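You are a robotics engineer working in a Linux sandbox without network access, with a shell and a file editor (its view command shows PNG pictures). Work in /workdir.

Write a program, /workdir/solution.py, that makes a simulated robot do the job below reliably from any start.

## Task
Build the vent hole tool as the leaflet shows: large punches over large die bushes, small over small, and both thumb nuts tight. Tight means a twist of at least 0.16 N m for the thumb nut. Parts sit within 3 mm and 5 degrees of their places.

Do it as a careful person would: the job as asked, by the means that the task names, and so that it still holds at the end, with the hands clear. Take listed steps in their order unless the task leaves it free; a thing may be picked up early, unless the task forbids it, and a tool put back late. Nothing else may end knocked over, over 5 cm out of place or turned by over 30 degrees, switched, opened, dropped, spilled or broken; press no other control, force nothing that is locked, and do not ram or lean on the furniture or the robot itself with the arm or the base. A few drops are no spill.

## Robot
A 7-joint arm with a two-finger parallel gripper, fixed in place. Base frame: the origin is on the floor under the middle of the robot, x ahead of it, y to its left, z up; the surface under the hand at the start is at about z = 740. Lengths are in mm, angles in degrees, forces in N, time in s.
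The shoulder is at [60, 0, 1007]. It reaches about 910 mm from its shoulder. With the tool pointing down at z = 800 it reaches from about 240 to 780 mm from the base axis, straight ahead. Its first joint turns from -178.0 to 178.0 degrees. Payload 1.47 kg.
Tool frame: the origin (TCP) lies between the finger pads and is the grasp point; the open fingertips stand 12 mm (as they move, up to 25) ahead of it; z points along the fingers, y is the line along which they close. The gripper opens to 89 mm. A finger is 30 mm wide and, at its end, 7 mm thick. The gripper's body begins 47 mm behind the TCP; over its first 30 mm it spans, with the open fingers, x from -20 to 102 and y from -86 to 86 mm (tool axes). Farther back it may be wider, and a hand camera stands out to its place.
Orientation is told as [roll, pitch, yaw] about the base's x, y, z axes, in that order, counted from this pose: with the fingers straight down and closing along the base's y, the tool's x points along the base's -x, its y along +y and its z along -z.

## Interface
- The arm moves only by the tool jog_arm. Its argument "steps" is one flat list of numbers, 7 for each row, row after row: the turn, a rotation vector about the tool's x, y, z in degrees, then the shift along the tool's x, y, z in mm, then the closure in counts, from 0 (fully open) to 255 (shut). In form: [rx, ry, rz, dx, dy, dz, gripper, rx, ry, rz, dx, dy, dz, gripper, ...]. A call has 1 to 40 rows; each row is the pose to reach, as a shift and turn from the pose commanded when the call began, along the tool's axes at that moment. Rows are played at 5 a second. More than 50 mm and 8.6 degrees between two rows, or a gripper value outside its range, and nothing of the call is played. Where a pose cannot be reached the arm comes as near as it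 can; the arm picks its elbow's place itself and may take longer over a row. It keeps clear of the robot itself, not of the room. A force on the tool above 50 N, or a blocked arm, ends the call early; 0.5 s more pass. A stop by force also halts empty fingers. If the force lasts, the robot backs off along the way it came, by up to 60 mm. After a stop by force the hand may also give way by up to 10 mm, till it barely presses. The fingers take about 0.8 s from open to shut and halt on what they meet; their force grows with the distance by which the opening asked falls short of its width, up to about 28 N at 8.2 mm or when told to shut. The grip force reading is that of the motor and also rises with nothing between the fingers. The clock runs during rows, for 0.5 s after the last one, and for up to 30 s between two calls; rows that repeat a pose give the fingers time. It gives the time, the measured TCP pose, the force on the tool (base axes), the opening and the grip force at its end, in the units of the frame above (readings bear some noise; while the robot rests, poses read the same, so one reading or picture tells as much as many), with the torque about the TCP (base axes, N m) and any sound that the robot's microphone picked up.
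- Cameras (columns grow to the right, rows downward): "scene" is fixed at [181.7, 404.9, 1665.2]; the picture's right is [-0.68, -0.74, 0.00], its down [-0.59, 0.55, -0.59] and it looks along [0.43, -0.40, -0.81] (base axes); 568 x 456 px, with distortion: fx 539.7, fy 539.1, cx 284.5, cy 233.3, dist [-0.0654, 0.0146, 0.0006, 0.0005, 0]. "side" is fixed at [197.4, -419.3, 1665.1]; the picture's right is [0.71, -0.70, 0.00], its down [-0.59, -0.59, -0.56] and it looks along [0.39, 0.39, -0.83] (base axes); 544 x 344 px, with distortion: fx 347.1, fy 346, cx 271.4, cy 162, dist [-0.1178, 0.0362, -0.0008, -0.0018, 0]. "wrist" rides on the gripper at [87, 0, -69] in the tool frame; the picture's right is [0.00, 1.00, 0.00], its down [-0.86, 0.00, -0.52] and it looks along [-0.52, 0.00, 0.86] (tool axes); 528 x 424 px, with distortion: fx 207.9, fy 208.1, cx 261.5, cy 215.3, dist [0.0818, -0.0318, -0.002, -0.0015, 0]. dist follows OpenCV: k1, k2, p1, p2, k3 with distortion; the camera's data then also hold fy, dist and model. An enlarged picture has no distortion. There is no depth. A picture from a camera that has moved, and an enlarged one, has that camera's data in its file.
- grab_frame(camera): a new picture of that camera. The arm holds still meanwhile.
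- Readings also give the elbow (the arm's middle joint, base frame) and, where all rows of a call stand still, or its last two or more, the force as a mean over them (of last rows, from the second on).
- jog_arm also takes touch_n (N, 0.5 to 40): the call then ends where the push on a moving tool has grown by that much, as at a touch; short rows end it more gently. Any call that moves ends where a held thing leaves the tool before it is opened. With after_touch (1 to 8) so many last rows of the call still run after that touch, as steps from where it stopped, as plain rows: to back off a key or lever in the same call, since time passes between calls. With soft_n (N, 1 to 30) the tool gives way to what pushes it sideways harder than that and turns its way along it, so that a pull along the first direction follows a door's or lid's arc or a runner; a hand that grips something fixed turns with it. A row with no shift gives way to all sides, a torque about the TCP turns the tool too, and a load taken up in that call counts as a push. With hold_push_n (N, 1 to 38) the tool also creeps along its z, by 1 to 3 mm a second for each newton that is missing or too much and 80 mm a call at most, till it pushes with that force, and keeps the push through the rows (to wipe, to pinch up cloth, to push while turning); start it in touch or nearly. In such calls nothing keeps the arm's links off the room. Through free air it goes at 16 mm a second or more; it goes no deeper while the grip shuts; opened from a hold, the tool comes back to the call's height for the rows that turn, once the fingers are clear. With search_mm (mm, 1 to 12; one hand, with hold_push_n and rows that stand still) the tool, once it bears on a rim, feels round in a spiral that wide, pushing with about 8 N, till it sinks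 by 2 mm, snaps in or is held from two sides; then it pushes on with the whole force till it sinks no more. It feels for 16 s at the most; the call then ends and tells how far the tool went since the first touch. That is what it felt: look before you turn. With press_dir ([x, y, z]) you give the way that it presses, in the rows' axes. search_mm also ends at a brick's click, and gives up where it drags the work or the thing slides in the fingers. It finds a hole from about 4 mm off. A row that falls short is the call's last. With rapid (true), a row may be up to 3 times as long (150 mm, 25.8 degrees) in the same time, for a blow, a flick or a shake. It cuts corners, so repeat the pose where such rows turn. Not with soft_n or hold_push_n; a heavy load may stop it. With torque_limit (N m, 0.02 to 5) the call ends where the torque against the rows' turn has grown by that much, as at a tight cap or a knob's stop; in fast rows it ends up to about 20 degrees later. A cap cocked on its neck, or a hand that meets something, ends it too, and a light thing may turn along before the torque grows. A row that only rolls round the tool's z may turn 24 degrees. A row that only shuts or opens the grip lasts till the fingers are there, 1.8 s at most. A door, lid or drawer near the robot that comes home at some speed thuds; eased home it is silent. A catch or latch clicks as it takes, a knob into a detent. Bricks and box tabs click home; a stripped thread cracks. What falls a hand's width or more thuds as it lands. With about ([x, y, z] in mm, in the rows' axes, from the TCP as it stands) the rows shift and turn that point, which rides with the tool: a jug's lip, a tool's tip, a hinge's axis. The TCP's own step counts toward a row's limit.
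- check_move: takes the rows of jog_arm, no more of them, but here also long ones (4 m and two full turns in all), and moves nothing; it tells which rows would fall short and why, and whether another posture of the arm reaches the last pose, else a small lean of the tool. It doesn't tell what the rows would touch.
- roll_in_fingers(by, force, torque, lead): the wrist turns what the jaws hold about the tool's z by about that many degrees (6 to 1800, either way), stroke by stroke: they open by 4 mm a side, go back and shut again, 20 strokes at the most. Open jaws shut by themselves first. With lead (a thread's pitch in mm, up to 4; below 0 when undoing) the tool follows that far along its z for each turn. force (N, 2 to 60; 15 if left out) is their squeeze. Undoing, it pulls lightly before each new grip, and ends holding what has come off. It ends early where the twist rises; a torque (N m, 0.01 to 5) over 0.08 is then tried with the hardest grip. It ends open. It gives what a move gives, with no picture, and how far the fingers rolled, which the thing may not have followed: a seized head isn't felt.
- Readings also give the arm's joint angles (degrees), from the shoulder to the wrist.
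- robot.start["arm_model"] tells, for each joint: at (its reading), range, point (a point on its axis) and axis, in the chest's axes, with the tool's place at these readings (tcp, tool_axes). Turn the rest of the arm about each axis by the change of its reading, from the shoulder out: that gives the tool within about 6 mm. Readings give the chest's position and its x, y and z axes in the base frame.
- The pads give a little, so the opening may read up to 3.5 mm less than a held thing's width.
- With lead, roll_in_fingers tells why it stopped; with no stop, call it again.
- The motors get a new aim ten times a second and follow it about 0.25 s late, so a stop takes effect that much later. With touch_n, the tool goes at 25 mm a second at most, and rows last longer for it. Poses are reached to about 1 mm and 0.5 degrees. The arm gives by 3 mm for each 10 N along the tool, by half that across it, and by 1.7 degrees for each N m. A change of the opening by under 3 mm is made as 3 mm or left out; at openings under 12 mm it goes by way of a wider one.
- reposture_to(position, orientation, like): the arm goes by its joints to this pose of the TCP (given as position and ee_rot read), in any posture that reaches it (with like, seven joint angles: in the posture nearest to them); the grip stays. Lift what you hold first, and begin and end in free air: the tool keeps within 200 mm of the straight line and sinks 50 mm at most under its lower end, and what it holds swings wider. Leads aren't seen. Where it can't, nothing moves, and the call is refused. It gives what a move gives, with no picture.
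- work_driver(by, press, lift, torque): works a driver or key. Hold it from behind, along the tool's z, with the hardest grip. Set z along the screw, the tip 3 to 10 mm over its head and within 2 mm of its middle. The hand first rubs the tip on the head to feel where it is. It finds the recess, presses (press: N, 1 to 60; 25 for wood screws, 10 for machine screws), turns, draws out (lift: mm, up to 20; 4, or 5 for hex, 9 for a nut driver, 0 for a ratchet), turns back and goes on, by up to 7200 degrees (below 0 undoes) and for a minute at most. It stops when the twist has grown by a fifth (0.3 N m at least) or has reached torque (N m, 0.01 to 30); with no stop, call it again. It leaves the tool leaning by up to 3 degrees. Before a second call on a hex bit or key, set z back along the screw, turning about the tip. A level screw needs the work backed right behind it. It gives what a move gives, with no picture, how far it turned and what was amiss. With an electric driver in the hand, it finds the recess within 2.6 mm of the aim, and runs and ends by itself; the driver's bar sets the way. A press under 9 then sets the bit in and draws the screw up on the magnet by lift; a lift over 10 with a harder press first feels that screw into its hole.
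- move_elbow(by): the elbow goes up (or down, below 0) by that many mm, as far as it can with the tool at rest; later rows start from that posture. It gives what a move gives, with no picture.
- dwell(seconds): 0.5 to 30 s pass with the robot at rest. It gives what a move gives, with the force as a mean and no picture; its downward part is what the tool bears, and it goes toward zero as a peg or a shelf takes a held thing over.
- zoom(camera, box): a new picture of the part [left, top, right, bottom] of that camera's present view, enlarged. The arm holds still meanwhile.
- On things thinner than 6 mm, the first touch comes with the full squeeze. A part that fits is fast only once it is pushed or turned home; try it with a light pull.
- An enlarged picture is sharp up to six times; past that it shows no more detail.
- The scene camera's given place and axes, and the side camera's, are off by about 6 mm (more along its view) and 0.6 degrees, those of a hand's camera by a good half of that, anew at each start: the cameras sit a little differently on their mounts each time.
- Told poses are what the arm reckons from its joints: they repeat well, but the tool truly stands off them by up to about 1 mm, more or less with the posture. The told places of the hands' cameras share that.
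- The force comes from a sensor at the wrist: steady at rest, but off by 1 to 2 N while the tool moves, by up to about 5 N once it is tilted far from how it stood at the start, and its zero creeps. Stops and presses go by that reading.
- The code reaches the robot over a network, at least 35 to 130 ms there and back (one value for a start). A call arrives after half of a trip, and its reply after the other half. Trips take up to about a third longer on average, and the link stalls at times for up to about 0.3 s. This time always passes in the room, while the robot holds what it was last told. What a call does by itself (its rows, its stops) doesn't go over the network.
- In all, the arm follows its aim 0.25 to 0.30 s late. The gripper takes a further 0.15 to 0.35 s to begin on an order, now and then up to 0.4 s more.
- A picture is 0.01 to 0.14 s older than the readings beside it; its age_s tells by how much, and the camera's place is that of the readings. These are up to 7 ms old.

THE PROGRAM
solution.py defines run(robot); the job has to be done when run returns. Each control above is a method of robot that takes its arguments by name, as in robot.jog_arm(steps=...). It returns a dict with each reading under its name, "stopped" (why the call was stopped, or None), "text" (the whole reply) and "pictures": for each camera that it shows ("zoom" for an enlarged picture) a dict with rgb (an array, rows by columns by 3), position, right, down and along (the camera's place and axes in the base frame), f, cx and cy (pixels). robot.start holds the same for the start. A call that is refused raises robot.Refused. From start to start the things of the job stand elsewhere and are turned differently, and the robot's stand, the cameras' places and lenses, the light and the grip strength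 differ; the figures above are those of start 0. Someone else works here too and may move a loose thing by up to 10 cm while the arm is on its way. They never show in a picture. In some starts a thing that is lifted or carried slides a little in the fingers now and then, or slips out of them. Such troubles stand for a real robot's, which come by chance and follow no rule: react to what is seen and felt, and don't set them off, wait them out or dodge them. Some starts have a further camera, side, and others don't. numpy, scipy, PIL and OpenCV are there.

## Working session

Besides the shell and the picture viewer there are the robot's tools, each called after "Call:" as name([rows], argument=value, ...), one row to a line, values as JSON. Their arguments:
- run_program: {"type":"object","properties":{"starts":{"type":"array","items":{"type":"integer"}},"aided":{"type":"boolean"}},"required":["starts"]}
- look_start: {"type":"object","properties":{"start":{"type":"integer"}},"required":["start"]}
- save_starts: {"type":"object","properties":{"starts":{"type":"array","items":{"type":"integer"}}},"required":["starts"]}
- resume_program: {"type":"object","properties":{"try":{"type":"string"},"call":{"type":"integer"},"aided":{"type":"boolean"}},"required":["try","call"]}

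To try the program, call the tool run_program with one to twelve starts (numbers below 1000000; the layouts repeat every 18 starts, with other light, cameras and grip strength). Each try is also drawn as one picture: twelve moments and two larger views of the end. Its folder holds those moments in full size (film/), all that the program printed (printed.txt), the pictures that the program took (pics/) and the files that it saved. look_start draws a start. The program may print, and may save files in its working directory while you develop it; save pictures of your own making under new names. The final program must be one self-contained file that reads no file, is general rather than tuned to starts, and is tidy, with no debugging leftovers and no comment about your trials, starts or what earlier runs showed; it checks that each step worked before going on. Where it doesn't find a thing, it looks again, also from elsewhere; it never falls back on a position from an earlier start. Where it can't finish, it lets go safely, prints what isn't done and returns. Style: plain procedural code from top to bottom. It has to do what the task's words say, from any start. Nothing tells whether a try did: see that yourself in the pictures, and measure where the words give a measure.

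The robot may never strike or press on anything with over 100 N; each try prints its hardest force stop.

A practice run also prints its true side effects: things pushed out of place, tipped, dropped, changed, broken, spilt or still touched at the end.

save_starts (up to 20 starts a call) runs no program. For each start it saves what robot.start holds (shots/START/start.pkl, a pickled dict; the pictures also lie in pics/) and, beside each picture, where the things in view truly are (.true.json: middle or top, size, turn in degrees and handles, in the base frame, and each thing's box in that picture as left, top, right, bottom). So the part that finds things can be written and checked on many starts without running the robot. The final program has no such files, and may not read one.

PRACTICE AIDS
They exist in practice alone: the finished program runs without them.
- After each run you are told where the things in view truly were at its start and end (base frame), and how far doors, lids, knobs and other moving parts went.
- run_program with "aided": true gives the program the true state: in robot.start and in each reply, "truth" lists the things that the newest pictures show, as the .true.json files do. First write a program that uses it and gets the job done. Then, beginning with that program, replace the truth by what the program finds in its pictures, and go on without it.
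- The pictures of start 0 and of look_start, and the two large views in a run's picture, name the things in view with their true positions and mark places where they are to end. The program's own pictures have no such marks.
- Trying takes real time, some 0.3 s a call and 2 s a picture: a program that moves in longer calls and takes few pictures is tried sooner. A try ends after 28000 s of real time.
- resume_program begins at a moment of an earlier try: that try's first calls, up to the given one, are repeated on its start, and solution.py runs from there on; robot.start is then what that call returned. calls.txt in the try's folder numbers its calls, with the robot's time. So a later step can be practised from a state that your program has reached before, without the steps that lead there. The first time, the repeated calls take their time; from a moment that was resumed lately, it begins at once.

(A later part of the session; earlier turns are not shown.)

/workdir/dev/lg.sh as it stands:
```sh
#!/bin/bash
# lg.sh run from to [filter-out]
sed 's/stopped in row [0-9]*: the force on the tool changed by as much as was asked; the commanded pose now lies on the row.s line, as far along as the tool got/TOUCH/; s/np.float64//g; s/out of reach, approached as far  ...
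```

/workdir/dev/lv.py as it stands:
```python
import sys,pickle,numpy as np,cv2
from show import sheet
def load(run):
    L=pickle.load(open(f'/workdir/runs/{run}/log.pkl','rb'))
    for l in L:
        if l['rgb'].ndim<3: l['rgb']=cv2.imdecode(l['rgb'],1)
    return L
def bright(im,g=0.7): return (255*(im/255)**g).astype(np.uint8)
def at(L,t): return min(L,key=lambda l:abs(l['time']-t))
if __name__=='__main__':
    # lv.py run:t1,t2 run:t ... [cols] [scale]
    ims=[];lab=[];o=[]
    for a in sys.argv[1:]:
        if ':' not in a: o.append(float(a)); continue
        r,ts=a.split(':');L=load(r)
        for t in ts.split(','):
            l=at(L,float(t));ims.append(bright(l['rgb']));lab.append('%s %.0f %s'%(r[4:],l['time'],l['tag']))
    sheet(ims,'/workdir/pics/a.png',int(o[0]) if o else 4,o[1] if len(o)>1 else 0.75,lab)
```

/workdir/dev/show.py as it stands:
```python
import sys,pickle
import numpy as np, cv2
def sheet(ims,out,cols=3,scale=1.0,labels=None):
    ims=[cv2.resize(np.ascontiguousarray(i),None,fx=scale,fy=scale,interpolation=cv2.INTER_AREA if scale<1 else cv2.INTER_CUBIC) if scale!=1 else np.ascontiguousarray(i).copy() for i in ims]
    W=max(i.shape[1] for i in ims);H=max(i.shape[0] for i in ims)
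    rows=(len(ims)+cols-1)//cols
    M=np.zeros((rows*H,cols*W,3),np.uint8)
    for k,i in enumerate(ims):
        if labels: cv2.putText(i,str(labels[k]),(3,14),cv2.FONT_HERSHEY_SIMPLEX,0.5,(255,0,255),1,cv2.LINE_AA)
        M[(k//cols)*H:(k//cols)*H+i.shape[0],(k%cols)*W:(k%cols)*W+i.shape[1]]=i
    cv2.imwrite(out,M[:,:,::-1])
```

```bash
cd /workdir && wc runs/016_start17/printed.txt; cat runs/016_start17/printed.txt | tail; tail -30 runs/016_start17/calls.txt | cut -c1-200; ls -la --time-style=full-iso runs/016_start17 | tail -40; ls -la --time-style=full-iso runs/016_start*/log.pkl; free -m; df -h /workdir
```

```text
0 0 0 runs/016_start17/printed.txt
548 837.9 s zoom
549 839.5 s jog_arm
550 844.8 s jog_arm
551 846.2 s jog_arm
552 851.2 s jog_arm
553 852.1 s reposture_to
554 854.2 s jog_arm
555 854.3 s zoom
556 854.4 s zoom
557 854.4 s zoom
558 856.2 s jog_arm
559 856.3 s zoom
560 856.3 s zoom
561 856.4 s zoom
562 858.4 s jog_arm
563 858.4 s zoom
564 858.5 s zoom
565 858.6 s zoom
566 860.6 s jog_arm
567 860.6 s zoom
568 860.7 s zoom
569 860.8 s zoom
570 862.8 s jog_arm
571 862.8 s zoom
572 862.9 s zoom
573 862.9 s zoom
574 864.9 s jog_arm
575 865.0 s zoom
576 865.0 s zoom
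577 865.1 s zoom
total 19512
drwxr-xr-x  4 agent agent    4096 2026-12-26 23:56:11.795617914 +0000 .
drwxr-xr-x 65 agent agent    4096 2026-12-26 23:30:56.363553996 +0000 ..
-rw-r--r--  1 agent agent   10717 1970-01-01 00:00:00.000000000 +0000 calls.txt
-rw-r--r--  1 agent agent   26373 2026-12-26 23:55:06.703615169 +0000 dbg.txt
drwxr-xr-x  2 agent agent    4096 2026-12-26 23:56:11.743617912 +0000 film
-rw-r--r--  1 agent agent 1334562 1970-01-01 00:00:00.000000000 +0000 film.png
drwxr-xr-x  2 agent agent   20480 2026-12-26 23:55:03.479085033 +0000 pics
-rw-r--r--  1 agent agent       0 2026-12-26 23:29:43.713413993 +0000 printed.txt
-rw-r--r--  1 agent agent   90879 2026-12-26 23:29:43.190861469 +0000 solution.py
-rw-r--r--  1 agent agent  681514 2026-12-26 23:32:33.839558107 +0000 state0037.pkl
-rw-r--r--  1 agent agent  681491 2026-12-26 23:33:11.503559696 +0000 state0049.pkl
-rw-r--r--  1 agent agent  681702 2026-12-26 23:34:09.899562159 +0000 state0075.pkl
-rw-r--r--  1 agent agent  681493 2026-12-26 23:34:53.900570546 +0000 state0093.pkl
-rw-r--r--  1 agent agent  681395 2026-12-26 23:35:13.475744517 +0000 state0106.pkl
-rw-r--r--  1 agent agent  681409 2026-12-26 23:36:48.043568829 +0000 state0134.pkl
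-rw-r--r--  1 agent agent  681206 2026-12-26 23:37:25.623570414 +0000 state0152.pkl
-rw-r--r--  1 agent agent  681369 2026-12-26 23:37:45.473498694 +0000 state0163.pkl
-rw-r--r--  1 agent agent  681098 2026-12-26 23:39:11.351574873 +0000 state0193.pkl
-rw-r--r--  1 agent agent  681017 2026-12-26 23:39:31.811575736 +0000 state0205.pkl
-rw-r--r--  1 agent agent  681154 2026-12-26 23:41:00.714224661 +0000 state0235.pkl
-rw-r--r--  1 agent agent  681386 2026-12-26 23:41:13.395580021 +0000 state0243.pkl
-rw-r--r--  1 agent agent  681258 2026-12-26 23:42:43.755583832 +0000 state0273.pkl
-rw-r--r--  1 agent agent  681211 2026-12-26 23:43:18.590776238 +0000 state0290.pkl
-rw-r--r--  1 agent agent  681132 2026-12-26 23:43:59.569113268 +0000 state0309.pkl
-rw-r--r--  1 agent agent  681094 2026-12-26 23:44:33.983588482 +0000 state0326.pkl
-rw-r--r--  1 agent agent  681095 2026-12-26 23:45:12.409377817 +0000 state0344.pkl
-rw-r--r--  1 agent agent  681097 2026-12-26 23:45:49.479591666 +0000 state0360.pkl
-rw-r--r--  1 agent agent  681098 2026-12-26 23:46:36.655593656 +0000 state0378.pkl
-rw-r--r--  1 agent agent  681054 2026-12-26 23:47:04.595594834 +0000 state0391.pkl
-rw-r--r--  1 agent agent  681231 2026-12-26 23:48:34.097181146 +0000 state0419.pkl
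-rw-r--r--  1 agent agent  681176 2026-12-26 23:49:10.102766699 +0000 state0434.pkl
-rw-r--r--  1 agent agent  681207 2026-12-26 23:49:41.798831980 +0000 state0447.pkl
-rw-r--r--  1 agent agent  681690 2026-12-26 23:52:20.559608161 +0000 state0495.pkl
-rw-r--r--  1 agent agent  681673 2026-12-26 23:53:16.625416385 +0000 state0516.pkl
-rw-r--r--  1 agent agent  681676 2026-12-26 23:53:50.753710796 +0000 state0536.pkl
-rw-r--r--  1 agent agent  681702 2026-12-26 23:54:25.058160602 +0000 state0551.pkl
-rw-r--r-- 1 agent agent  63767935 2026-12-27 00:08:47.243649778 +0000 runs/016_start19/log.pkl
-rw-r--r-- 1 agent agent  94013450 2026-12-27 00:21:31.227682001 +0000 runs/016_start21/log.pkl
-rw-r--r-- 1 agent agent  58774751 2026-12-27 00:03:19.827635968 +0000 runs/016_start24/log.pkl
-rw-r--r-- 1 agent agent  52967033 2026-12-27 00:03:01.767635206 +0000 runs/016_start26/log.pkl
-rw-r--r-- 1 agent agent  74791561 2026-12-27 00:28:38.167700009 +0000 runs/016_start27/log.pkl
-rw-r--r-- 1 agent agent  55352625 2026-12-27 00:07:15.531645909 +0000 runs/016_start28/log.pkl
-rw-r--r-- 1 agent agent 172550690 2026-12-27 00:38:40.587725418 +0000 runs/016_start29/log.pkl
-rw-r--r-- 1 agent agent  45528777 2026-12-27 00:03:13.067635683 +0000 runs/016_start32/log.pkl
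-rw-r--r-- 1 agent agent 107456794 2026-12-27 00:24:15.243688919 +0000 runs/016_start34/log.pkl
-rw-r--r-- 1 agent agent  76752610 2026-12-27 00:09:38.295651931 +0000 runs/016_start35/log.pkl
-rw-r--r-- 1 agent agent  81203123 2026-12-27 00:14:55.483665309 +0000 runs/016_start9/log.pkl
               total        used        free      shared  buff/cache   available
Mem:            3984         355        3268          13         601        3629
Swap:              0           0           0
Filesystem      Size  Used Avail Use% Mounted on
/dev/vda        252G  8.5G   73G  11% /
```

```bash
cd /workdir && dmesg 2>/dev/null | tail -5; W=170 dev/lg.sh 016_start27 0 2000 'oblong\|leaflet \[\|stock\|hover\|in hand\|taken\|down [2-9]' | awk 'NR>40' | head -120
```

```text
 265.3  grasp room 6.0 cost 2.5 turn -23 tilt 0 slide 6 z 6.0 True
 274.9  held [0.] s0.37 [ 0.06 -0.27] s0.36 gap 21.6 force 27.7
 276.5   lined up [ 0.13 -0.02  2.3 ] yaw -75 12.0 j3 -0
 281.8   down 0 [-0.27  0.08  1.2 ] [-0.1, -0.4, -0.3]
 286.8  seated None [ 0.08 -0.31  0.  ] s0.91
 286.8 STEP 5 brass spacer try 1 call 193
 288.9  look brass spacer 438.9,196.8,740.0 y0.0 s0.81 -> ['brass spacer 438.7,195.8,740.0 y0.0 s0.94', 'large spring sleeve 439.4,196.2,740.0 y0.0 s0.75']
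 291.9  grasp room 6.0 cost 0.0 turn 0 tilt 0 slide 0 z 6.0 True
 303.8  FALL [561.6 285.1 891.2]
 303.8 STEP 5 brass spacer try 2 call 205
 321.7 seek brass spacer [' 219.5,545.0,740.0 y84.0 P90 s0.37', ' 222.5,515.0,740.0 y0.0 P90 s0.35']
 343.8  look brass spacer 219.5,545.0,740.0 y84.0 P90 s0.37 -> ['brass spacer 219.5,545.0,740.0 y84.0 P90 s0.00']
 345.2  look brass spacer 222.5,515.0,740.0 y0.0 P90 s0.35 -> ['brass spacer 216.0,517.5,740.0 y0.0 P90 s0.45']
 345.2 STEP 5 brass spacer try 3 call 235
 346.6  look brass spacer 216.0,517.5,740.0 y0.0 P90 s0.45 -> ['brass spacer 216.0,517.0,740.0 y0.0 P90 s0.45']
 346.6 STEP 5 brass spacer try 4 call 237
 361.5 seek brass spacer [' 219.5,516.5,740.0 y0.0 P90 s0.35', ' 216.5,546.5,740.0 y84.0 P90 s0.36']
 383.4  look brass spacer 219.5,516.5,740.0 y0.0 P90 s0.35 -> ['brass spacer 215.5,517.0,740.0 y0.0 P90 s0.45']
 384.9  look brass spacer 216.5,546.5,740.0 y84.0 P90 s0.36 -> ['brass spacer 216.5,546.5,740.0 y84.0 P90 s0.00']
 396.4 anyhow 60 []
 412.8 anyhow 60 ['brass spacer 561.0,283.6,762.6 y-109.4 s0.81']
 429.4  look brass spacer 561.0,283.6,762.6 y-109.4 s0.81 -> ['brass spacer 560.6,284.0,762.2 y-135.9 s0.75']
 429.4 STEP 6 punch guide try 1 call 283
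 432.2  look punch guide 590.0,554.5,740.0 y104.0 s0.70 -> ['punch guide 589.9,554.2,740.0 y104.1 s0.85', 'punch guide 589.4,556.6,740.0 y283.8 s0.42']
 436.7  grasp room 6.0 cost 9.0 turn 58 tilt 30 slide -13 z 3.0 False
 446.7  held [-0.37] s0.70 [-0.65  0.18] s0.71 gap 42.0 force 28.3
 450.6  set down punch guide 518.5,474.8,740.0 y46.0 s0.00 [-0.19  0.23  0.3 ] tilt 30
 454.4 STEP 6 punch guide try 2 call 300
 457.1  look punch guide 518.5,474.8,740.0 y46.0 s1.00 -> ['punch guide 518.9,475.3,740.0 y45.9 s0.77', 'punch guide 518.9,475.3,740.0 y225.9 s0.40']
 460.1  grasp room 6.0 cost 0.0 turn -0 tilt 0 slide 0 z 2.5 True
 471.8 INJECT punch guide 8/18 [551.7 259.7 905.2]
 471.8  FALL [551.7 259.7 905.2]
 471.8 STEP 6 punch guide try 3 call 313
 489.3 STEP 6 punch guide try 4 call 339
 507.1  look punch guide 476.4,325.9,740.0 y74.0 s0.60 -> ['punch guide 476.4,325.0,740.0 y74.1 s0.54', 'punch guide 476.5,325.0,740.0 y254.0 s0.41']
 511.1  grasp room 6.0 cost 0.0 turn 36 tilt 0 slide 0 z 2.5 True
 521.2  held [2.03] s0.26 [ 2.31 -0.32] s0.27 gap 42.0 force 27.7
 522.7   lined up [0.12 0.23 2.6 ] yaw 0 0.0 j3 38
 528.0   down 0 [ 0.02 -0.42 -0.1 ] [-2.1, -1.7, 3.2]
 533.7  seated None [0.07 0.11 0.  ] s0.39
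 533.7 STEP 7 small spring sleeve try 1 call 357
 537.9  look small spring sleeve 795.7,-117.2,740.0 y0.0 s0.91 -> ['small spring sleeve 795.1,-118.0,740.0 y0.0 s0.96']
 541.1  grasp room 6.0 cost 6.9 turn 0 tilt 12 slide 0 z 8.0 False
 550.5  held [-0.1] s0.33 [-0.15  0.76] s0.34 gap 15.9 force 27.7
 554.5  set down small spring sleeve 591.8,-93.8,740.0 y170.0 s0.00 [ 0.16 -0.28 -0.2 ] tilt 12
 558.4 STEP 7 small spring sleeve try 2 call 374
 561.0  look small spring sleeve 591.8,-93.8,740.0 y170.0 s1.00 -> ['small spring sleeve 592.6,-94.4,740.0 y170.0 s0.96']
 564.0  grasp room 6.0 cost 0.0 turn 0 tilt 0 slide 0 z 8.0 True
 574.5 INJECT small spring sleeve 6/23 [579.8   0.3 904.8]
 574.5  FALL [579.8   0.3 904.8]
 574.5 STEP 7 small spring sleeve try 3 call 387
 592.7 STEP 7 small spring sleeve try 4 call 413
 607.7  look small spring sleeve 589.3,-39.8,740.0 y0.0 s0.90 -> ['small spring sleeve 588.7,-41.0,740.0 y0.0 s0.96']
 611.8  grasp room 6.0 cost 0.0 turn 0 tilt 0 slide 0 z 8.0 True
 623.5  held [-0.14] s0.35 [-0.04 -0.5 ] s0.35 gap 15.3 force 27.8
 625.0   lined up [0.27 0.25 3.4 ] yaw -30 0.0 j3 24
 627.0   down 0 [0.57 0.65 2.9 ] [-0.4, 0.0, 1.0]
 628.6   down 1 [1.07 0.55 2.9 ] [0.0, 0.1, 0.7]
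 663.5  held [-0.05] s0.37 [ 0.01 -0.46] s0.37 gap 15.3 force 27.6
 665.0   lined up [ 0.07 -0.15  3.2 ] yaw -30 0.0 j3 23
 666.8   down 0 [0.37 0.05 2.9 ] [-0.4, -0.3, 0.5]
 668.6   down 1 [0.77 0.25 2.9 ] [0.1, -0.2, 0.6]
 704.9  held [-0.01] s0.44 [ 0.1  -0.42] s0.42 gap 15.3 force 27.7
 708.8  set down small spring sleeve 468.8,148.8,740.0 y200.0 s0.00 [ 0.16 -0.15 -0.2 ] tilt 0
 712.6 STEP 7 small spring sleeve try 5 call 492
 715.4  look small spring sleeve 468.8,148.8,740.0 y200.0 s1.00 -> ['small spring sleeve 469.4,148.7,740.0 y200.0 s0.96']
 718.4  grasp room 6.0 cost 0.0 turn 0 tilt 0 slide 0 z 8.0 True
 728.3  held [-0.05] s0.34 [-0.04  0.03] s0.34 gap 15.3 force 27.4
 729.8   lined up [ 0.06 -0.02  3.4 ] yaw -30 0.0 j3 22
 731.8   down 0 [0.63 0.43 2.8 ] [-0.5, -0.1, 0.1]
 733.4   down 1 [0.66 0.28 2.8 ] [0.0, -0.1, 0.4]
 768.6  held [0.03] s0.38 [ 0.15 -0.73] s0.37 gap 15.3 force 27.9
 770.1   lined up [-0.24  0.38  2.7 ] yaw -30 0.0 j3 21
 771.9   down 0 [0.33 0.33 2.9 ] [-0.7, 0.0, 0.6]
 773.6   down 1 [0.66 0.38 2.9 ] [0.0, 0.2, 0.2]
 809.7  held [0.04] s0.41 [ 0.13 -0.41] s0.40 gap 15.3 force 28.1
 813.6  set down small spring sleeve 468.8,148.8,740.0 y200.0 s0.00 [ 0.19  0.11 -0.2 ] tilt 0
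 817.5 STEP 7 small spring sleeve try 6 call 572
 820.2  look small spring sleeve 468.8,148.8,740.0 y200.0 s1.00 -> ['small spring sleeve 469.4,148.8,740.0 y200.0 s0.96']
 823.2  grasp room 6.0 cost 0.0 turn 0 tilt 0 slide 0 z 8.0 True
 833.1  held [0.02] s0.36 [ 0.07 -0.43] s0.36 gap 15.3 force 28.2
 834.6   lined up [0.28 0.02 3.  ] yaw -30 0.0 j3 20
 836.7   down 0 [ 0.38 -0.08  2.8 ] [-0.1, 0.0, 0.4]
 838.3   down 1 [0.68 0.12 2.8 ] [0.2, 0.4, 0.5]
 872.5  held [0.01] s0.32 [ 0.09 -0.65] s0.31 gap 15.3 force 27.7
 874.0   lined up [0.38 0.02 3.3 ] yaw -30 0.0 j3 20
 876.0   down 0 [0.68 0.32 2.9 ] [0.5, 0.0, 0.7]
 877.7   down 1 [1.04 0.46 2.8 ] [0.4, -0.5, 0.6]
 913.6  held [0.04] s0.44 [ 0.1  -0.32] s0.43 gap 15.3 force 27.4
 917.6  set down small spring sleeve 468.8,148.8,740.0 y200.0 s0.00 [ 0.27  0.35 -0.4 ] tilt 0
 921.8 STEP 7 small spring sleeve try 7 call 652
 924.6  look small spring sleeve 468.8,148.8,740.0 y200.0 s1.00 -> ['small spring sleeve 469.8,149.1,740.0 y200.0 s0.96']
 927.6  grasp room 6.0 cost 0.0 turn 0 tilt 0 slide 0 z 8.0 True
 937.7  held [-0.04] s0.38 [-0.08  0.11] s0.38 gap 15.3 force 27.8
 939.2   lined up [0.23 0.22 3.  ] yaw -30 0.0 j3 19
 941.3   down 0 [0.6  0.27 2.9 ] [-0.3, -0.8, 0.7]
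 943.0   down 1 [0.66 0.51 2.9 ] [0.0, -0.2, 0.2]
 977.4  held [-0.] s0.36 [ 0.07 -0.56] s0.36 gap 15.3 force 28.1
 979.0   lined up [0.38 0.29 3.  ] yaw -30 0.0 j3 19
 981.0   down 0 [0.73 0.16 2.8 ] [0.0, -0.6, 0.5]
 982.6   down 1 [0.86 0.21 2.8 ] [0.0, -0.4, 1.1]
1018.6  held [0.04] s0.43 [ 0.06 -0.1 ] s0.44 gap 15.3 force 27.8
1022.4  set down small spring sleeve 468.8,148.8,740.0 y200.0 s0.00 [-0.15 -0.08 -0.1 ] tilt 0
1026.3 STEP 7 small spring sleeve try 8 call 732
1029.1  look small spring sleeve 468.8,148.8,740.0 y200.0 s1.00 -> ['small spring sleeve 469.5,148.3,740.0 y200.0 s0.96']
1032.1  grasp room 6.0 cost 0.0 turn 0 tilt 0 slide 0 z 8.0 True
1042.1  held [-0.08] s0.36 [ 0.06 -0.78] s0.35 gap 15.3 force 27.5
1043.7   lined up [-0.13 -0.34  2.7 ] yaw -30 0.0 j3 18
1045.6   down 0 [ 0.37 -0.34  3.  ] [0.0, -0.3, 0.5]
1047.3   down 1 [ 0.67 -0.04  3.  ] [0.3, -0.2, 0.6]
1082.5  held [0.01] s0.35 [-0.01  0.22] s0.35 gap 15.3 force 27.9
1084.0   lined up [0.07 0.26 2.9 ] yaw -30 0.0 j3 18
1086.0   down 0 [0.47 0.36 3.  ] [0.1, 0.0, 0.7]
1087.6   down 1 [0.67 0.36 3.  ] [0.0, 0.2, 0.6]
1123.7  held [-0.02] s0.41 [-0.02 -0.2 ] s0.42 gap 15.3 force 28.0
1127.7  set down small spring sleeve 468.8,148.8,740.0 y200.0 s0.00 [ 0.4   0.37 -0.1 ] tilt 0
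1131.9 STEP 7 small spring sleeve try 9 call 812
1134.7  look small spring sleeve 468.8,148.8,740.0 y200.0 s1.00 -> ['small spring sleeve 469.5,149.0,740.0 y200.0 s0.96']
1137.7  grasp room 6.0 cost 0.0 turn 0 tilt 0 slide 0 z 8.0 True
1147.8  held [-0.06] s0.40 [-0.05 -0.1 ] s0.40 gap 15.3 force 27.7
```

```bash
cd /workdir && W=170 dev/lg.sh 016_start29 0 1100 'oblong\|leaflet \[\|stock\|hover\|in hand\|taken\|down [2-9]' | awk 'NR>20' | head -100
```

```text
 218.1  SLID [-2.2]
 219.2  held [0.] s0.35 [-0.05  0.35] s0.35 gap 15.7 force 27.4
 222.9  set down small die bush 511.2,112.5,740.0 y-16.0 P90 s0.00 [0.43 0.26 0.74] tilt -24
 226.9 STEP 0 small die bush try 4 call 120
 230.7  look small die bush 511.2,112.5,740.0 y-16.0 P90 s1.00 -> ['small die bush 510.7,110.5,740.0 y164.0 P90 s0.71']
 235.1  grasp room 6.0 cost 0.0 turn -31 tilt 55 slide -16 z 1.7 False
 246.1  held [-1.67] s0.71 [-1.73 -0.51] s0.73 gap 15.9 force 27.8
 246.1  SLID [-1.67]
 247.1  held [0.53] s0.73 [0.72 1.06] s0.77 gap 15.9 force 27.5
 251.1  set down small die bush 454.7,143.6,740.0 y200.0 s0.00 [-0.01  0.27 -0.89] tilt -35
 255.3 STEP 0 small die bush try 5 call 138
 258.9  look small die bush 454.7,143.6,740.0 y200.0 s1.00 -> ['small die bush 455.9,144.7,740.0 y200.0 s0.88', 'small punch 458.3,145.3,740.0 y200.0 s0.83']
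 262.1  grasp room 6.0 cost 0.0 turn 0 tilt 0 slide 0 z 14.0 True
 272.1  held [0.03] s0.61 [0.03 0.1 ] s0.60 gap 15.9 force 27.6
 273.6   lined up [ 0.22 -0.22  3.  ] yaw 0 0.0 j3 -38
 276.6   down 0 [ 0.32 -0.02  0.8 ] [-0.5, 0.0, 0.8]
 280.4  seated None [ 0.25 -0.32  0.  ] s0.92
 280.4 STEP 1 large die bush try 1 call 157
 284.4  look large die bush 500.5,377.8,740.0 y0.0 s0.75 -> ['large die bush 500.9,377.2,740.0 y0.0 s0.83', 'large punch 502.1,378.3,740.0 y0.0 s0.61']
 288.0  grasp room 6.0 cost 0.0 turn 0 tilt 0 slide 0 z 14.0 True
 296.1    stop: stopped in row 6: the held thing left the tool; the commanded pose is now the measured one [-108.83  340.23   92.2 ] [-0.4, 0.5, 0.7]
 296.1    sound: None 0, 0.0, 0.0], [0.0, 1.0, 0.0], [0.0, 0.0, 1.0]] | heard: thud | stopped in row 6: the held thing left the tool; the commanded pose is now the measur
 296.1  FALL [502.2 373.3 905.2]
 296.1 STEP 1 large die bush try 2 call 169
 313.2 seek large die bush [' 624.5,725.0,740.0 y96.0 P90 s0.41', ' 237.5,180.5,740.0 y12.0 P90 s0.33', ' 236.0,338.0,740.0 y12.0 P90 s0.30', ' 776.0,260.0,740.0 y84.0 P9
 337.5  look large die bush 624.5,725.0,740.0 y96.0 P90 s0.41 -> ['large die bush 624.5,725.0,740.0 y96.0 P90 s0.00']
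 342.6  look large die bush 237.5,180.5,740.0 y12.0 P90 s0.33 -> ['large die bush 237.5,180.5,740.0 y12.0 P90 s0.00']
 345.8  look large die bush 236.0,338.0,740.0 y12.0 P90 s0.30 -> ['large die bush 236.0,338.0,740.0 y12.0 P90 s0.00']
 349.9  look large die bush 776.0,260.0,740.0 y84.0 P90 s0.30 -> ['large die bush 782.5,258.0,740.0 y68.0 P90 s0.31', 'large die bush 778.0,242.0,740.0 y76.0 P90 s0.31']
 355.2  look large die bush 750.5,-574.0,740.0 y0.0 P90 s0.34 -> ['large die bush 741.5,-587.0,740.0 y92.0 P90 s0.25']
 369.5 anyhow 60 ['large die bush 576.8,384.3,748.8 y21.4 P90 s0.47']
 388.4  look large die bush 576.8,384.3,748.8 y21.4 P90 s0.47 -> ['large die bush 574.5,382.0,745.5 y-158.6 P90 s0.32']
 400.8 anyhow 60 []
 423.9 anyhow 60 ['large die bush 838.6,-148.7,751.0 y84.4 P63 s0.40']
 440.2  look large die bush 838.6,-148.7,751.0 y84.4 P63 s0.40 -> ['large die bush 842.2,-153.9,746.2 y78.1 P59 s0.13']
 452.5 anyhow 60 ['large die bush 574.1,382.6,746.9 y-154.9 P79 s0.43']
 471.4  look large die bush 574.1,382.6,746.9 y-154.9 P79 s0.43 -> ['large die bush 574.4,383.0,746.7 y-159.4 P82 s0.29']
 479.3 anyhow 60 ['large die bush 843.4,271.4,779.4 y-19.9 P56 s0.40']
 492.4  look large die bush 843.4,271.4,779.4 y-19.9 P56 s0.40 -> ['large die bush 836.8,275.1,785.8 y-25.5 P60 s0.03']
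 492.4 STEP 1 large die bush try 3 call 259
 494.7  look large die bush 762.3,171.7,740.0 y0.0 s0.67 -> ['large die bush 763.2,169.2,740.0 y0.0 s0.79', 'buffer ring 761.6,168.7,740.0 y0.0 s0.59']
 498.5  grasp room 6.0 cost 6.9 turn 0 tilt 12 slide 0 z 8.0 False
 507.0  held [-0.1] s0.32 [-0.17  0.4 ] s0.33 gap 21.5 force 27.7
 511.0  set down large die bush 705.6,137.2,740.0 y192.0 s0.00 [ 0.79  0.24 -0.3 ] tilt 12
 514.9 STEP 1 large die bush try 4 call 276
 517.5  look large die bush 705.6,137.2,740.0 y192.0 s1.00 -> ['large die bush 706.3,136.7,740.0 y192.0 s0.83', 'buffer ring 704.8,136.4,740.0 y192.0 s0.62']
 520.5  grasp room 6.0 cost 0.0 turn 0 tilt 0 slide 0 z 14.0 True
 530.5 INJECT large die bush 4/14 [630.9  55.5 830.3]
 530.5  FALL [630.9  55.5 830.3]
 530.5 STEP 1 large die bush try 5 call 289
 549.5 seek large die bush [' 234.5,428.0,740.0 y0.0 P90 s0.31', ' 959.0,-194.5,740.0 y0.0 P90 s0.32', ' 957.5,-161.5,740.0 y84.0 P90 s0.31', ' 732.5,-580.0,740.0 y0.0 P9
 569.0  look large die bush 234.5,428.0,740.0 y0.0 P90 s0.31 -> ['large die bush 232.0,432.0,740.0 y0.0 P90 s0.27']
 575.3  look large die bush 959.0,-194.5,740.0 y0.0 P90 s0.32 -> ['large die bush 959.0,-194.5,740.0 y0.0 P90 s0.00']
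 576.8  look large die bush 957.5,-161.5,740.0 y84.0 P90 s0.31 -> ['large die bush 957.5,-161.5,740.0 y84.0 P90 s0.00']
 580.5  look large die bush 732.5,-580.0,740.0 y0.0 P90 s0.34 -> ['large die bush 727.5,-587.0,740.0 y88.0 P90 s0.26']
 584.8  look large die bush 239.0,-175.0,740.0 y84.0 P90 s0.35 -> ['large die bush 239.0,-175.0,740.0 y84.0 P90 s0.00']
 598.1 anyhow 60 []
 621.3 anyhow 60 ['large die bush 827.6,-153.5,775.7 y-5.6 P76 s0.38']
 638.5  look large die bush 827.6,-153.5,775.7 y-5.6 P76 s0.38 -> ['large die bush 830.2,-146.7,745.5 y-0.2 P90 s-0.03']
 651.0 anyhow 60 ['large die bush 574.1,382.6,744.9 y-155.5 P76 s0.45']
 670.8  look large die bush 574.1,382.6,744.9 y-155.5 P76 s0.45 -> ['large die bush 574.4,383.4,746.5 y-159.3 P82 s0.34']
 678.6 anyhow 60 ['large die bush 843.8,276.5,764.5 y-90.0 P61 s0.38', 'large die bush 841.7,277.4,790.3 y-121.4 P74 s0.36']
 691.9  look large die bush 843.8,276.5,764.5 y-90.0 P61 s0.38 -> ['large die bush 850.0,276.2,801.8 y-93.3 P64 s0.15']
 698.2  look large die bush 841.7,277.4,790.3 y-121.4 P74 s0.36 -> ['large die bush 847.2,276.0,781.3 y-109.1 P66 s0.07']
 698.2 STEP 1 large die bush try 6 call 373
 700.8  look large die bush 674.9,83.7,740.0 y0.0 s0.87 -> ['large die bush 674.8,83.2,740.0 y0.0 s0.79', 'large punch 676.9,83.6,740.0 y0.0 s0.60']
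 704.8  grasp room 6.0 cost 0.0 turn 0 tilt 0 slide 0 z 14.0 True
 714.2  held [-0.05] s0.61 [-0.05 -0.06] s0.61 gap 21.5 force 28.0
 715.7   lined up [0.34 0.02 2.9 ] yaw -30 0.0 j3 -54
 717.7   down 0 [ 0.24 -0.28 10.6 ] [-0.5, 0.1, 0.6]
 720.4   down 1 [ 0.28 -0.35 -0.5 ] [-3.8, -1.1, 4.8]
 725.5  seated None [0.63 0.24 0.  ] s0.93
 725.5 STEP 2 small die bush try 1 call 392
 729.3  look small die bush 554.8,27.6,740.0 y0.0 s0.71 -> ['small die bush 553.6,27.2,740.0 y0.0 s0.88', 'small punch 556.3,27.4,740.0 y0.0 s0.82']
 732.9  grasp room 5.9 cost 0.0 turn 0 tilt 0 slide 0 z 14.0 True
 743.7 INJECT small die bush 9/18 [608.7  64.  829.9]
 743.7  FALL [608.7  64.  829.9]
 743.7 STEP 2 small die bush try 2 call 405
 762.5 seek large die bush [' 237.5,531.5,740.0 y84.0 P90 s0.34', ' 579.5,692.0,740.0 y72.0 P90 s0.33', ' 425.0,831.5,740.0 y48.0 P90 s0.31', ' 239.0,-382.0,740.0 y0.0 P9
 780.4  look large die bush 237.5,531.5,740.0 y84.0 P90 s0.34 -> ['large die bush 230.5,522.5,740.0 y0.0 P90 s0.26']
 783.9  look large die bush 579.5,692.0,740.0 y72.0 P90 s0.33 -> ['large die bush 579.5,692.0,740.0 y72.0 P90 s0.00']
 786.5  look large die bush 425.0,831.5,740.0 y48.0 P90 s0.31 -> ['large die bush 425.0,831.5,740.0 y48.0 P90 s0.00']
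 794.4  look large die bush 239.0,-382.0,740.0 y0.0 P90 s0.32 -> ['large die bush 239.0,-382.0,740.0 y0.0 P90 s0.00']
 798.0  look large die bush 239.0,-181.0,740.0 y120.0 P90 s0.34 -> ['large die bush 239.0,-181.0,740.0 y120.0 P90 s0.00']
 798.0 seek small die bush [' 804.6,-161.9,740.0 y0.0 s0.55', ' 239.0,422.0,740.0 y72.0 P90 s0.36', ' 239.0,536.0,740.0 y84.0 P90 s0.35', ' 260.0,-299.5,740.0 y0.0 P90 s0
 806.6  look small punch 804.6,-161.9,740.0 y0.0 s0.55 -> ['small punch 805.9,-164.8,740.0 y0.0 s0.97', 'large punch 804.5,-166.4,740.0 y0.0 s0.35']
 812.8  look small die bush 239.0,422.0,740.0 y72.0 P90 s0.36 -> ['small die bush 239.0,422.0,740.0 y72.0 P90 s0.00']
 814.9  look small die bush 239.0,536.0,740.0 y84.0 P90 s0.35 -> ['small die bush 239.0,536.0,740.0 y84.0 P90 s0.00']
 822.1  look small die bush 260.0,-299.5,740.0 y0.0 P90 s0.34 -> ['small die bush 260.0,-299.5,740.0 y0.0 P90 s0.00']
 829.6  look small die bush 585.5,692.0,740.0 y84.0 P90 s0.35 -> ['small die bush 585.5,692.0,740.0 y84.0 P90 s0.00']
 842.0 anyhow 60 ['large die bush 596.1,57.7,761.6 y-29.0 s0.41', 'large die bush 663.8,56.9,739.7 y-159.5 P12 s0.39']
 862.9  look large die bush 596.1,57.7,761.6 y-29.0 s0.41 -> ['large die bush 599.5,56.4,764.9 y143.9 P10 s0.24']
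 874.4  look large die bush 663.8,56.9,739.7 y-159.5 P12 s0.39 -> ['large die bush 665.3,56.1,727.5 y100.0 s0.33']
 874.4 anyhow 60 ['small die bush 599.2,57.4,763.1 y-71.7 s0.83']
 894.3  look small die bush 599.2,57.4,763.1 y-71.7 s0.83 -> ['small die bush 598.7,57.1,762.6 y117.5 s0.72']
 906.4 anyhow 60 ['large die bush 840.5,-147.0,745.7 y85.2 P64 s0.53']
 920.5  look large die bush 840.5,-147.0,745.7 y85.2 P64 s0.53 -> ['large die bush 846.4,-151.0,735.6 y-90.1 P90 s0.11']
 932.8 anyhow 60 ['large die bush 574.3,382.0,743.8 y-163.2 P77 s0.41']
 950.7  look large die bush 574.3,382.0,743.8 y-163.2 P77 s0.41 -> ['large die bush 574.2,382.1,743.9 y-160.5 P79 s0.33']
 958.4 anyhow 60 ['large die bush 845.3,273.6,760.2 y7.7 P62 s0.36']
```

```bash
cd /workdir/dev && python3 lv.py 016_start29:369,388,471,670 016_start27:507,521,533,623 016_start21:233,325,346,399 4 0.75
```

```text
(no output)
```

View /workdir/pics/a.png

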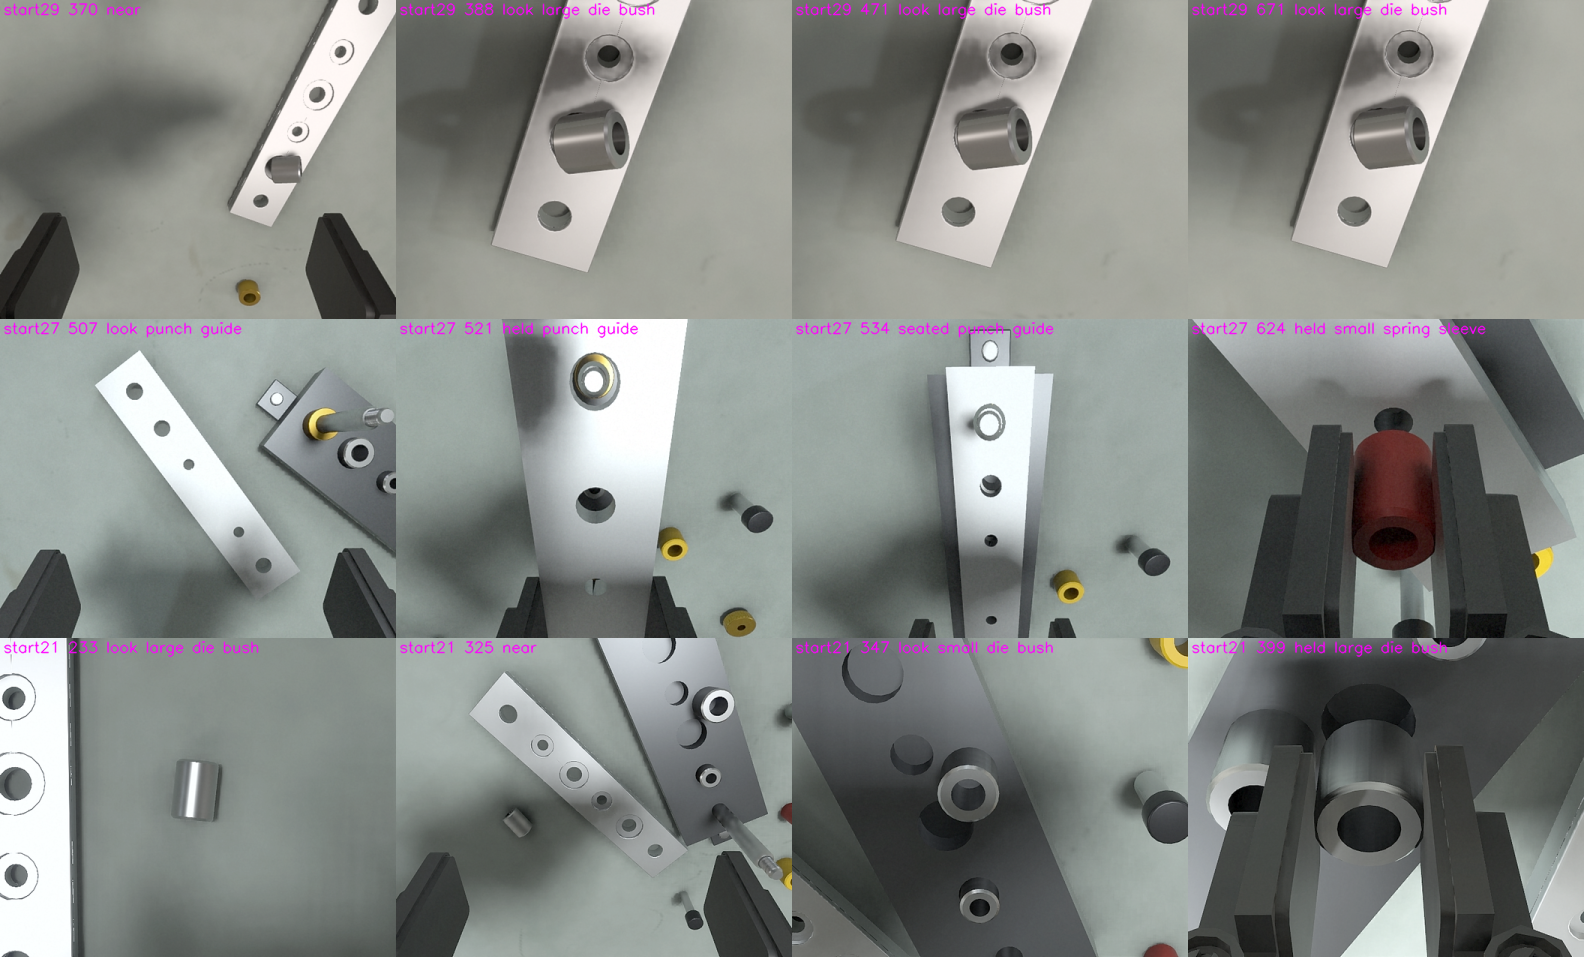

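```bash
cd /workdir && W=150 dev/lg.sh 016_start34 0 2100 'oblong\|leaflet \[\|stock\|hover \[\|in hand\|taken\|down [2-9]\|grasp room\|lined up\| held \[\|seek \|s0.00' | awk 'NR>8' | head -150
```

```text
 136.9 anyhow 60 []
 149.9 anyhow 60 []
 149.9 STEP 0 small die bush try 1 call 79
 158.1  look small die bush 694.9,81.2,740.0 y0.0 s0.76 -> ['small die bush 694.7,81.5,740.0 y0.0 s0.84', 'small punch 696.2,81.9,740.0 y0.0 s0.74']
 171.4 INJECT small die bush 6/18 [637.7  -7.6 830.1]
 171.4  FALL [637.7  -7.6 830.1]
 171.4 STEP 0 small die bush try 2 call 91
 188.6 STEP 0 small die bush try 3 call 117
 206.6  look small die bush 681.8,11.1,740.0 y0.0 s0.79 -> ['small die bush 682.0,11.2,740.0 y0.0 s0.86', 'small punch 683.6,11.5,740.0 y0.0 s0.76']
 229.8 STEP 0 small die bush try 4 call 134
 232.4  look small die bush 509.7,15.7,740.0 y182.0 s1.00 -> ['small die bush 510.5,15.9,740.0 y182.0 s0.89', 'small punch 512.7,16.0,740.0 y182.0 s0.
 249.6   down 0 [0.36 0.01 0.3 ] [-0.3, -0.7, 0.7]
 253.1  seated None [ 0.42 -0.38  0.  ] s0.93
 253.1 STEP 1 large die bush try 1 call 153
 257.2  look large die bush 488.8,364.2,740.0 y0.0 s0.76 -> ['large die bush 489.3,364.4,740.0 y0.0 s0.81', 'large punch 491.0,365.5,740.0 y0.0 s0.63'
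 277.5   down 0 [ 0.14  0.3  -0.2 ] [-0.4, -0.3, 0.6]
 281.0  seated None [-0.    0.08  0.  ] s0.94
 281.0 STEP 2 small die bush try 1 call 172
 285.0  look small die bush 727.8,157.6,740.0 y0.0 s0.73 -> ['small die bush 728.4,157.6,740.0 y0.0 s0.79', 'small punch 730.3,158.4,740.0 y0.0 s0.69'
 300.6  FALL [611.1  16.  812.5]
 300.6 STEP 2 small die bush try 2 call 185
 338.0  look small die bush 365.0,191.0,740.0 y72.0 P90 s0.34 -> ['small die bush 362.0,188.5,740.0 y84.0 P90 s0.30']
 360.5  look small die bush 240.5,-604.0,740.0 y84.0 P90 s0.36 -> ['small die bush 236.5,-595.5,740.0 y88.0 P90 s0.25']
 373.2 anyhow 60 ['small die bush 610.9,18.7,755.2 y90.4 P51 s0.82']
 396.1  look small die bush 610.9,18.7,755.2 y90.4 P51 s0.82 -> ['small die bush 610.6,18.5,755.1 y90.0 P50 s0.80']
 396.1 STEP 2 small die bush try 3 call 233
 407.1  look small die bush 610.6,18.5,755.1 y90.0 P50 s0.80 -> ['small die bush 610.4,18.2,753.1 y93.3 P51 s0.64']
 425.1  SLID [ 0.17 -7.29]
 433.8 STEP 2 small die bush try 4 call 254
 442.3  upright [0.6, -11.9, 1.3, 120.8, 0.4, 50.0, -0.2]
 444.3  look small die bush 509.7,15.7,740.0 y182.0 P90 s1.00 -> ['small die bush 512.7,12.2,740.0 y0.0 P90 s0.63']
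 457.5  SLID [-2.]
 465.8 STEP 2 small die bush try 5 call 274
 469.8  look small die bush 494.7,15.2,740.0 y242.0 s1.00 -> ['small die bush 493.8,15.4,740.0 y242.0 s0.88', 'small punch 496.1,15.6,740.0 y242.0 s0.
 487.2   down 0 [0.56 0.16 0.7 ] [0.1, -0.5, 0.7]
 491.2  seated None [0.26 0.53 0.  ] s0.88
 491.2 STEP 3 large die bush try 1 call 293
 495.7  look large die bush 759.0,80.0,740.0 y0.0 s0.71 -> ['large die bush 758.9,79.3,740.0 y0.0 s0.75', 'large punch 760.9,79.2,740.0 y0.0 s0.60']
 513.8   down 0 [ 0.18  0.75 -0.3 ] [-0.4, -0.5, 1.0]
 517.4  seated None [-0.72  0.17  0.  ] s0.90
 517.4 STEP 4 brass spacer try 1 call 312
 523.6  look brass spacer 572.3,278.7,740.0 y0.0 s0.93 -> ['brass spacer 572.6,278.3,740.0 y0.0 s0.91', 'large spring sleeve 573.0,278.8,740.0 y0.0 s0
 543.7   down 0 [-0.41  0.08  0.2 ] [-0.5, -0.7, 0.1]
 548.4  seated None [-0.24 -0.45  0.  ] s0.92
 548.4 STEP 5 brass spacer try 1 call 331
 550.3  look brass spacer 728.9,-91.5,740.0 y0.0 s0.91 -> ['brass spacer 728.5,-91.4,740.0 y0.0 s0.90', 'large spring sleeve 729.2,-91.8,740.0 y0.0 s0
 563.3 INJECT brass spacer 5/11 [611.1  84.8 891.8]
 563.3  FALL [611.1  84.8 891.8]
 563.3 STEP 5 brass spacer try 2 call 343
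 607.9 anyhow 60 []
 622.7 anyhow 60 []
 633.5    stop: out of reach [-6.47  2.93 -0.69] [-0.3, -0.5, 0.3]
 635.1    stop: out of reach [-6.57  2.93 -0.59] [-0.2, -0.5, 0.4]
 635.1 anyhow 60 []
 652.3 anyhow 60 []
 663.4 anyhow 60 []
 663.4 STEP 5 brass spacer try 3 call 400
 672.5  upright [22.9, -11.8, 0.6, 120.5, 0.0, 50.2, 0.0]
 675.5  look large spring sleeve 615.2,-213.6,740.0 y0.0 s0.94 -> ['large spring sleeve 615.9,-213.3,740.0 y0.0 s0.96', 'brass spacer 615.4,-213.0,740
 678.1  look large spring sleeve 455.1,-464.4,740.0 y0.0 s0.90 -> ['large spring sleeve 455.6,-463.8,740.0 y0.0 s0.96', 'brass spacer 455.2,-463.0,740
 678.1 STEP 5 brass spacer try 4 call 406
 713.5  look brass spacer 264.5,-352.0,740.0 y48.0 P90 s0.32 -> ['brass spacer 258.5,-357.0,740.0 y0.0 P90 s0.45']
 713.5 STEP 5 brass spacer try 5 call 432
 714.7  look brass spacer 258.5,-357.0,740.0 y0.0 P90 s0.45 -> ['brass spacer 258.0,-357.0,740.0 y0.0 P90 s0.45']
 725.5  missed, gap 0.0
 729.2 STEP 5 brass spacer try 6 call 442
 764.8  look large spring sleeve 260.0,-353.5,740.0 y168.0 P90 s0.39 -> ['large spring sleeve 253.5,-356.5,740.0 y88.0 P90 s0.41']
 771.0  look large spring sleeve 267.5,347.0,740.0 y12.0 P90 s0.30 -> ['large spring sleeve 262.5,342.0,740.0 y0.0 P90 s0.44']
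 782.1 anyhow 60 []
 797.7 anyhow 60 ['large spring sleeve 620.6,70.2,752.3 y-13.6 s0.84']
 814.3  look large spring sleeve 620.6,70.2,752.3 y-13.6 s0.84 -> ['large spring sleeve 620.3,69.4,753.8 y14.5 s0.71']
 814.3 STEP 5 brass spacer try 7 call 489
 821.1  upright [7.5, -11.8, 1.3, 120.4, 0.3, 50.5, -0.2]
 830.3  look large spring sleeve 620.3,69.4,753.8 y14.5 s0.71 -> ['large spring sleeve 621.4,69.6,755.5 y10.3 s0.72']
 830.3  no grasp
 837.2  look small punch 544.1,89.3,740.0 y0.0 s0.83 -> ['small punch 544.0,89.7,740.0 y0.0 s0.98', 'large punch 541.2,91.1,740.0 y0.0 s0.29']
 854.5 STEP 5 brass spacer try 8 call 514
 864.5  look large spring sleeve 621.4,69.6,755.5 y10.3 s0.72 -> ['large spring sleeve 621.8,69.7,755.6 y33.2 s0.79']
 864.5  no grasp
 872.4  look small punch 517.9,80.7,740.0 y190.0 s1.00 -> ['small punch 518.5,81.0,740.0 y190.0 s0.97', 'large punch 518.0,78.9,740.0 y190.0 s0.30']
 888.5 STEP 5 brass spacer try 9 call 538
 898.5  look large spring sleeve 621.8,69.7,755.6 y33.2 s0.79 -> ['large spring sleeve 622.0,69.7,756.0 y-9.4 s0.79']
 919.9  SLID [-3.84]
 922.1    stop: out of reach [-0.05  2.26 11.4 ] [-0.3, -0.7, 0.2]
 925.8 STEP 5 brass spacer try 10 call 561
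 931.1  look brass spacer 453.8,-465.3,740.0 y0.0 s0.91 -> ['large spring sleeve 455.3,-464.0,740.0 y0.0 s0.96', 'brass spacer 455.2,-463.2,740.0 y0.0
 931.1 STEP 5 brass spacer try 11 call 564
 946.0 STEP 5 brass spacer try 12 call 589
 959.0  look brass spacer 508.8,17.6,740.0 y0.0 s0.89 -> ['brass spacer 509.0,17.8,740.0 y0.0 s0.94', 'large spring sleeve 509.6,17.6,740.0 y0.0 s0.75
 978.0   down 0 [-0.05  0.53 -0.2 ] [-0.3, -0.7, -0.3]
 982.7  seated None [-0.65 -0.08  0.  ] s0.70
 982.7 STEP 6 punch guide try 1 call 607
 984.6  look punch guide 662.2,269.9,740.0 y94.4 s0.71 -> ['punch guide 662.6,269.8,740.0 y94.4 s0.87', 'punch guide 662.6,269.8,740.0 y274.4 s0.44']
 987.7    stop: out of reach [-17.57  -7.06  84.7 ] [-0.5, -0.2, 0.1]
 987.7 STEP 6 punch guide try 2 call 611
1003.3 STEP 6 punch guide try 3 call 637
1021.0  upright [-45.7, -11.9, -1.2, 120.7, -0.4, 50.0, 0.3]
1025.8  look punch guide 661.7,269.4,740.0 y94.3 s0.70 -> ['punch guide 662.8,269.5,740.0 y94.3 s0.88', 'punch guide 662.8,269.5,740.0 y274.4 s0.43']
1046.9   down 0 [ 0.46  0.19 -0.3 ] [-1.6, -0.9, 2.9]
1051.8  seated None [ 0.34 -0.26  0.  ] s0.76
1051.8 STEP 7 small spring sleeve try 1 call 657
1055.6  look small spring sleeve 674.0,-46.7,740.0 y0.0 s0.93 -> ['small spring sleeve 674.8,-46.8,740.0 y0.0 s0.96']
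1068.5 INJECT small spring sleeve 6/17 [634.  -48.3 864.9]
1068.5  FALL [634.  -48.3 864.9]
1068.5 STEP 7 small spring sleeve try 2 call 669
1102.7  look small spring sleeve 662.0,-103.0,740.0 y120.0 P90 s0.46 -> ['small spring sleeve 661.0,-106.0,740.0 y120.0 P90 s0.64']
1102.7 STEP 7 small spring sleeve try 3 call 697
1105.0  look small spring sleeve 539.7,-213.1,740.0 y0.0 s0.92 -> ['small spring sleeve 539.7,-212.8,740.0 y0.0 s0.96']
1123.1   down 0 [ 0.75 -0.13 -0.1 ] [-2.3, -0.6, 6.0]
1127.0  seated None [0.81 0.33 0.  ] s0.76
1127.0 STEP 8 large spring sleeve try 1 call 715
1131.2  look large spring sleeve 615.7,-213.5,740.0 y0.0 s0.94 -> ['large spring sleeve 615.8,-213.3,740.0 y0.0 s0.96', 'brass spacer 615.0,-212.8,740
1149.1   down 0 [0.29 0.12 0.2 ] [-0.4, -0.8, 0.6]
1152.6  seated None [0.68 0.41 0.  ] s0.73
1152.6 STEP 9 small spring sleeve try 1 call 733
1157.8  look small spring sleeve 661.0,-106.0,740.0 y120.0 P90 s0.64 -> ['small spring sleeve 661.0,-105.5,740.0 y120.0 P90 s0.66']
1183.5 STEP 9 small spring sleeve try 2 call 749
1186.5  look small spring sleeve 690.9,-134.1,740.0 y198.0 P90 s1.00 -> ['small spring sleeve 691.4,-133.6,740.0 y16.0 P90 s0.69']
1196.6  SLID [1.44]
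1205.0 STEP 9 small spring sleeve try 3 call 767
1208.1  look small spring sleeve 690.9,-134.1,740.0 y198.0 P90 s1.00 -> ['small spring sleeve 690.9,-133.6,740.0 y16.0 P90 s0.69']
1218.6  SLID [1.04]
1226.6 STEP 9 small spring sleeve try 4 call 785
1229.5  look small spring sleeve 690.9,-134.1,740.0 y18.0 P90 s1.00 -> ['small spring sleeve 691.4,-133.6,740.0 y16.0 P90 s0.69']
1239.6  SLID [1.27]
1247.6 STEP 9 small spring sleeve try 5 call 803
1250.6  look small spring sleeve 690.9,-134.1,740.0 y198.0 P90 s1.00 -> ['small spring sleeve 691.4,-134.1,740.0 y20.0 P90 s0.69']
1269.5    stop: stopped in row 30: the held thing left the tool; the commanded pose is now the measured one [-0.02 -1.16 23.31] [-0.3, -1.0, 0.4]
1269.5    sound: None , 0.0, 0.0], [0.0, 1.0, 0.0], [0.0, 0.0, 1.0]] | heard: thud | stopped in row 30: the held thing left the tool; the commanded po
1273.3  FALL [ 616.4 -203.5  849.9]
1273.3 STEP 9 small spring sleeve try 6 call 816
1303.3    stop: out of reach [-36.68  83.8   19.31] [-0.1, -0.5, 0.3]
1303.3  seated -45.0 [-0.11  0.87  0.  ] s0.93
1304.3    stop: out of reach [-37.47  46.62  18.31] [-0.1, -0.9, 0.6]
1304.3  seated -45.0 [-0.41  1.18  0.  ] s0.94
1311.1  look small spring sleeve 573.5,-127.0,740.0 y108.0 P90 s0.42 -> ['small spring sleeve 579.5,-127.0,740.0 y108.0 P90 s0.67']
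1311.1 STEP 9 small spring sleeve try 7 call 849
1318.9  upright [-14.3, -11.8, 0.5, 120.5, 0.0, 50.3, -0.1]
1320.7  look small spring sleeve 579.5,-127.0,740.0 y108.0 P90 s0.67 -> ['small spring sleeve 580.5,-127.5,740.0 y108.0 P90 s0.67']
1338.2  SLID [-1.33]
1346.3 STEP 9 small spring sleeve try 8 call 868
1349.7  look small spring sleeve 530.8,-153.0,740.0 y162.0 s1.00 -> ['small spring sleeve 531.4,-152.2,740.0 y162.0 s0.96']
1366.0   down 0 [0.28 0.53 1.9 ] [0.1, -0.5, 0.9]
1367.4   down 1 [ 0.44  0.13 -0.1 ] [-2.7, 0.2, 6.6]
1371.3  seated None [-0.02  0.01  0.  ] s0.74
1371.3 STEP 10 large spring sleeve try 1 call 888
1376.3  look large spring sleeve 454.7,-463.3,740.0 y0.0 s0.93 -> ['large spring sleeve 455.7,-463.4,740.0 y0.0 s0.96', 'brass spacer 455.3,-462.6,740
1394.5   down 0 [-0.01 -0.12 -0.  ] [-0.3, -0.5, 0.9]
1398.2  seated None [0.12 0.21 0.  ] s0.70
1398.2 STEP 11 small punch try 1 call 907
```

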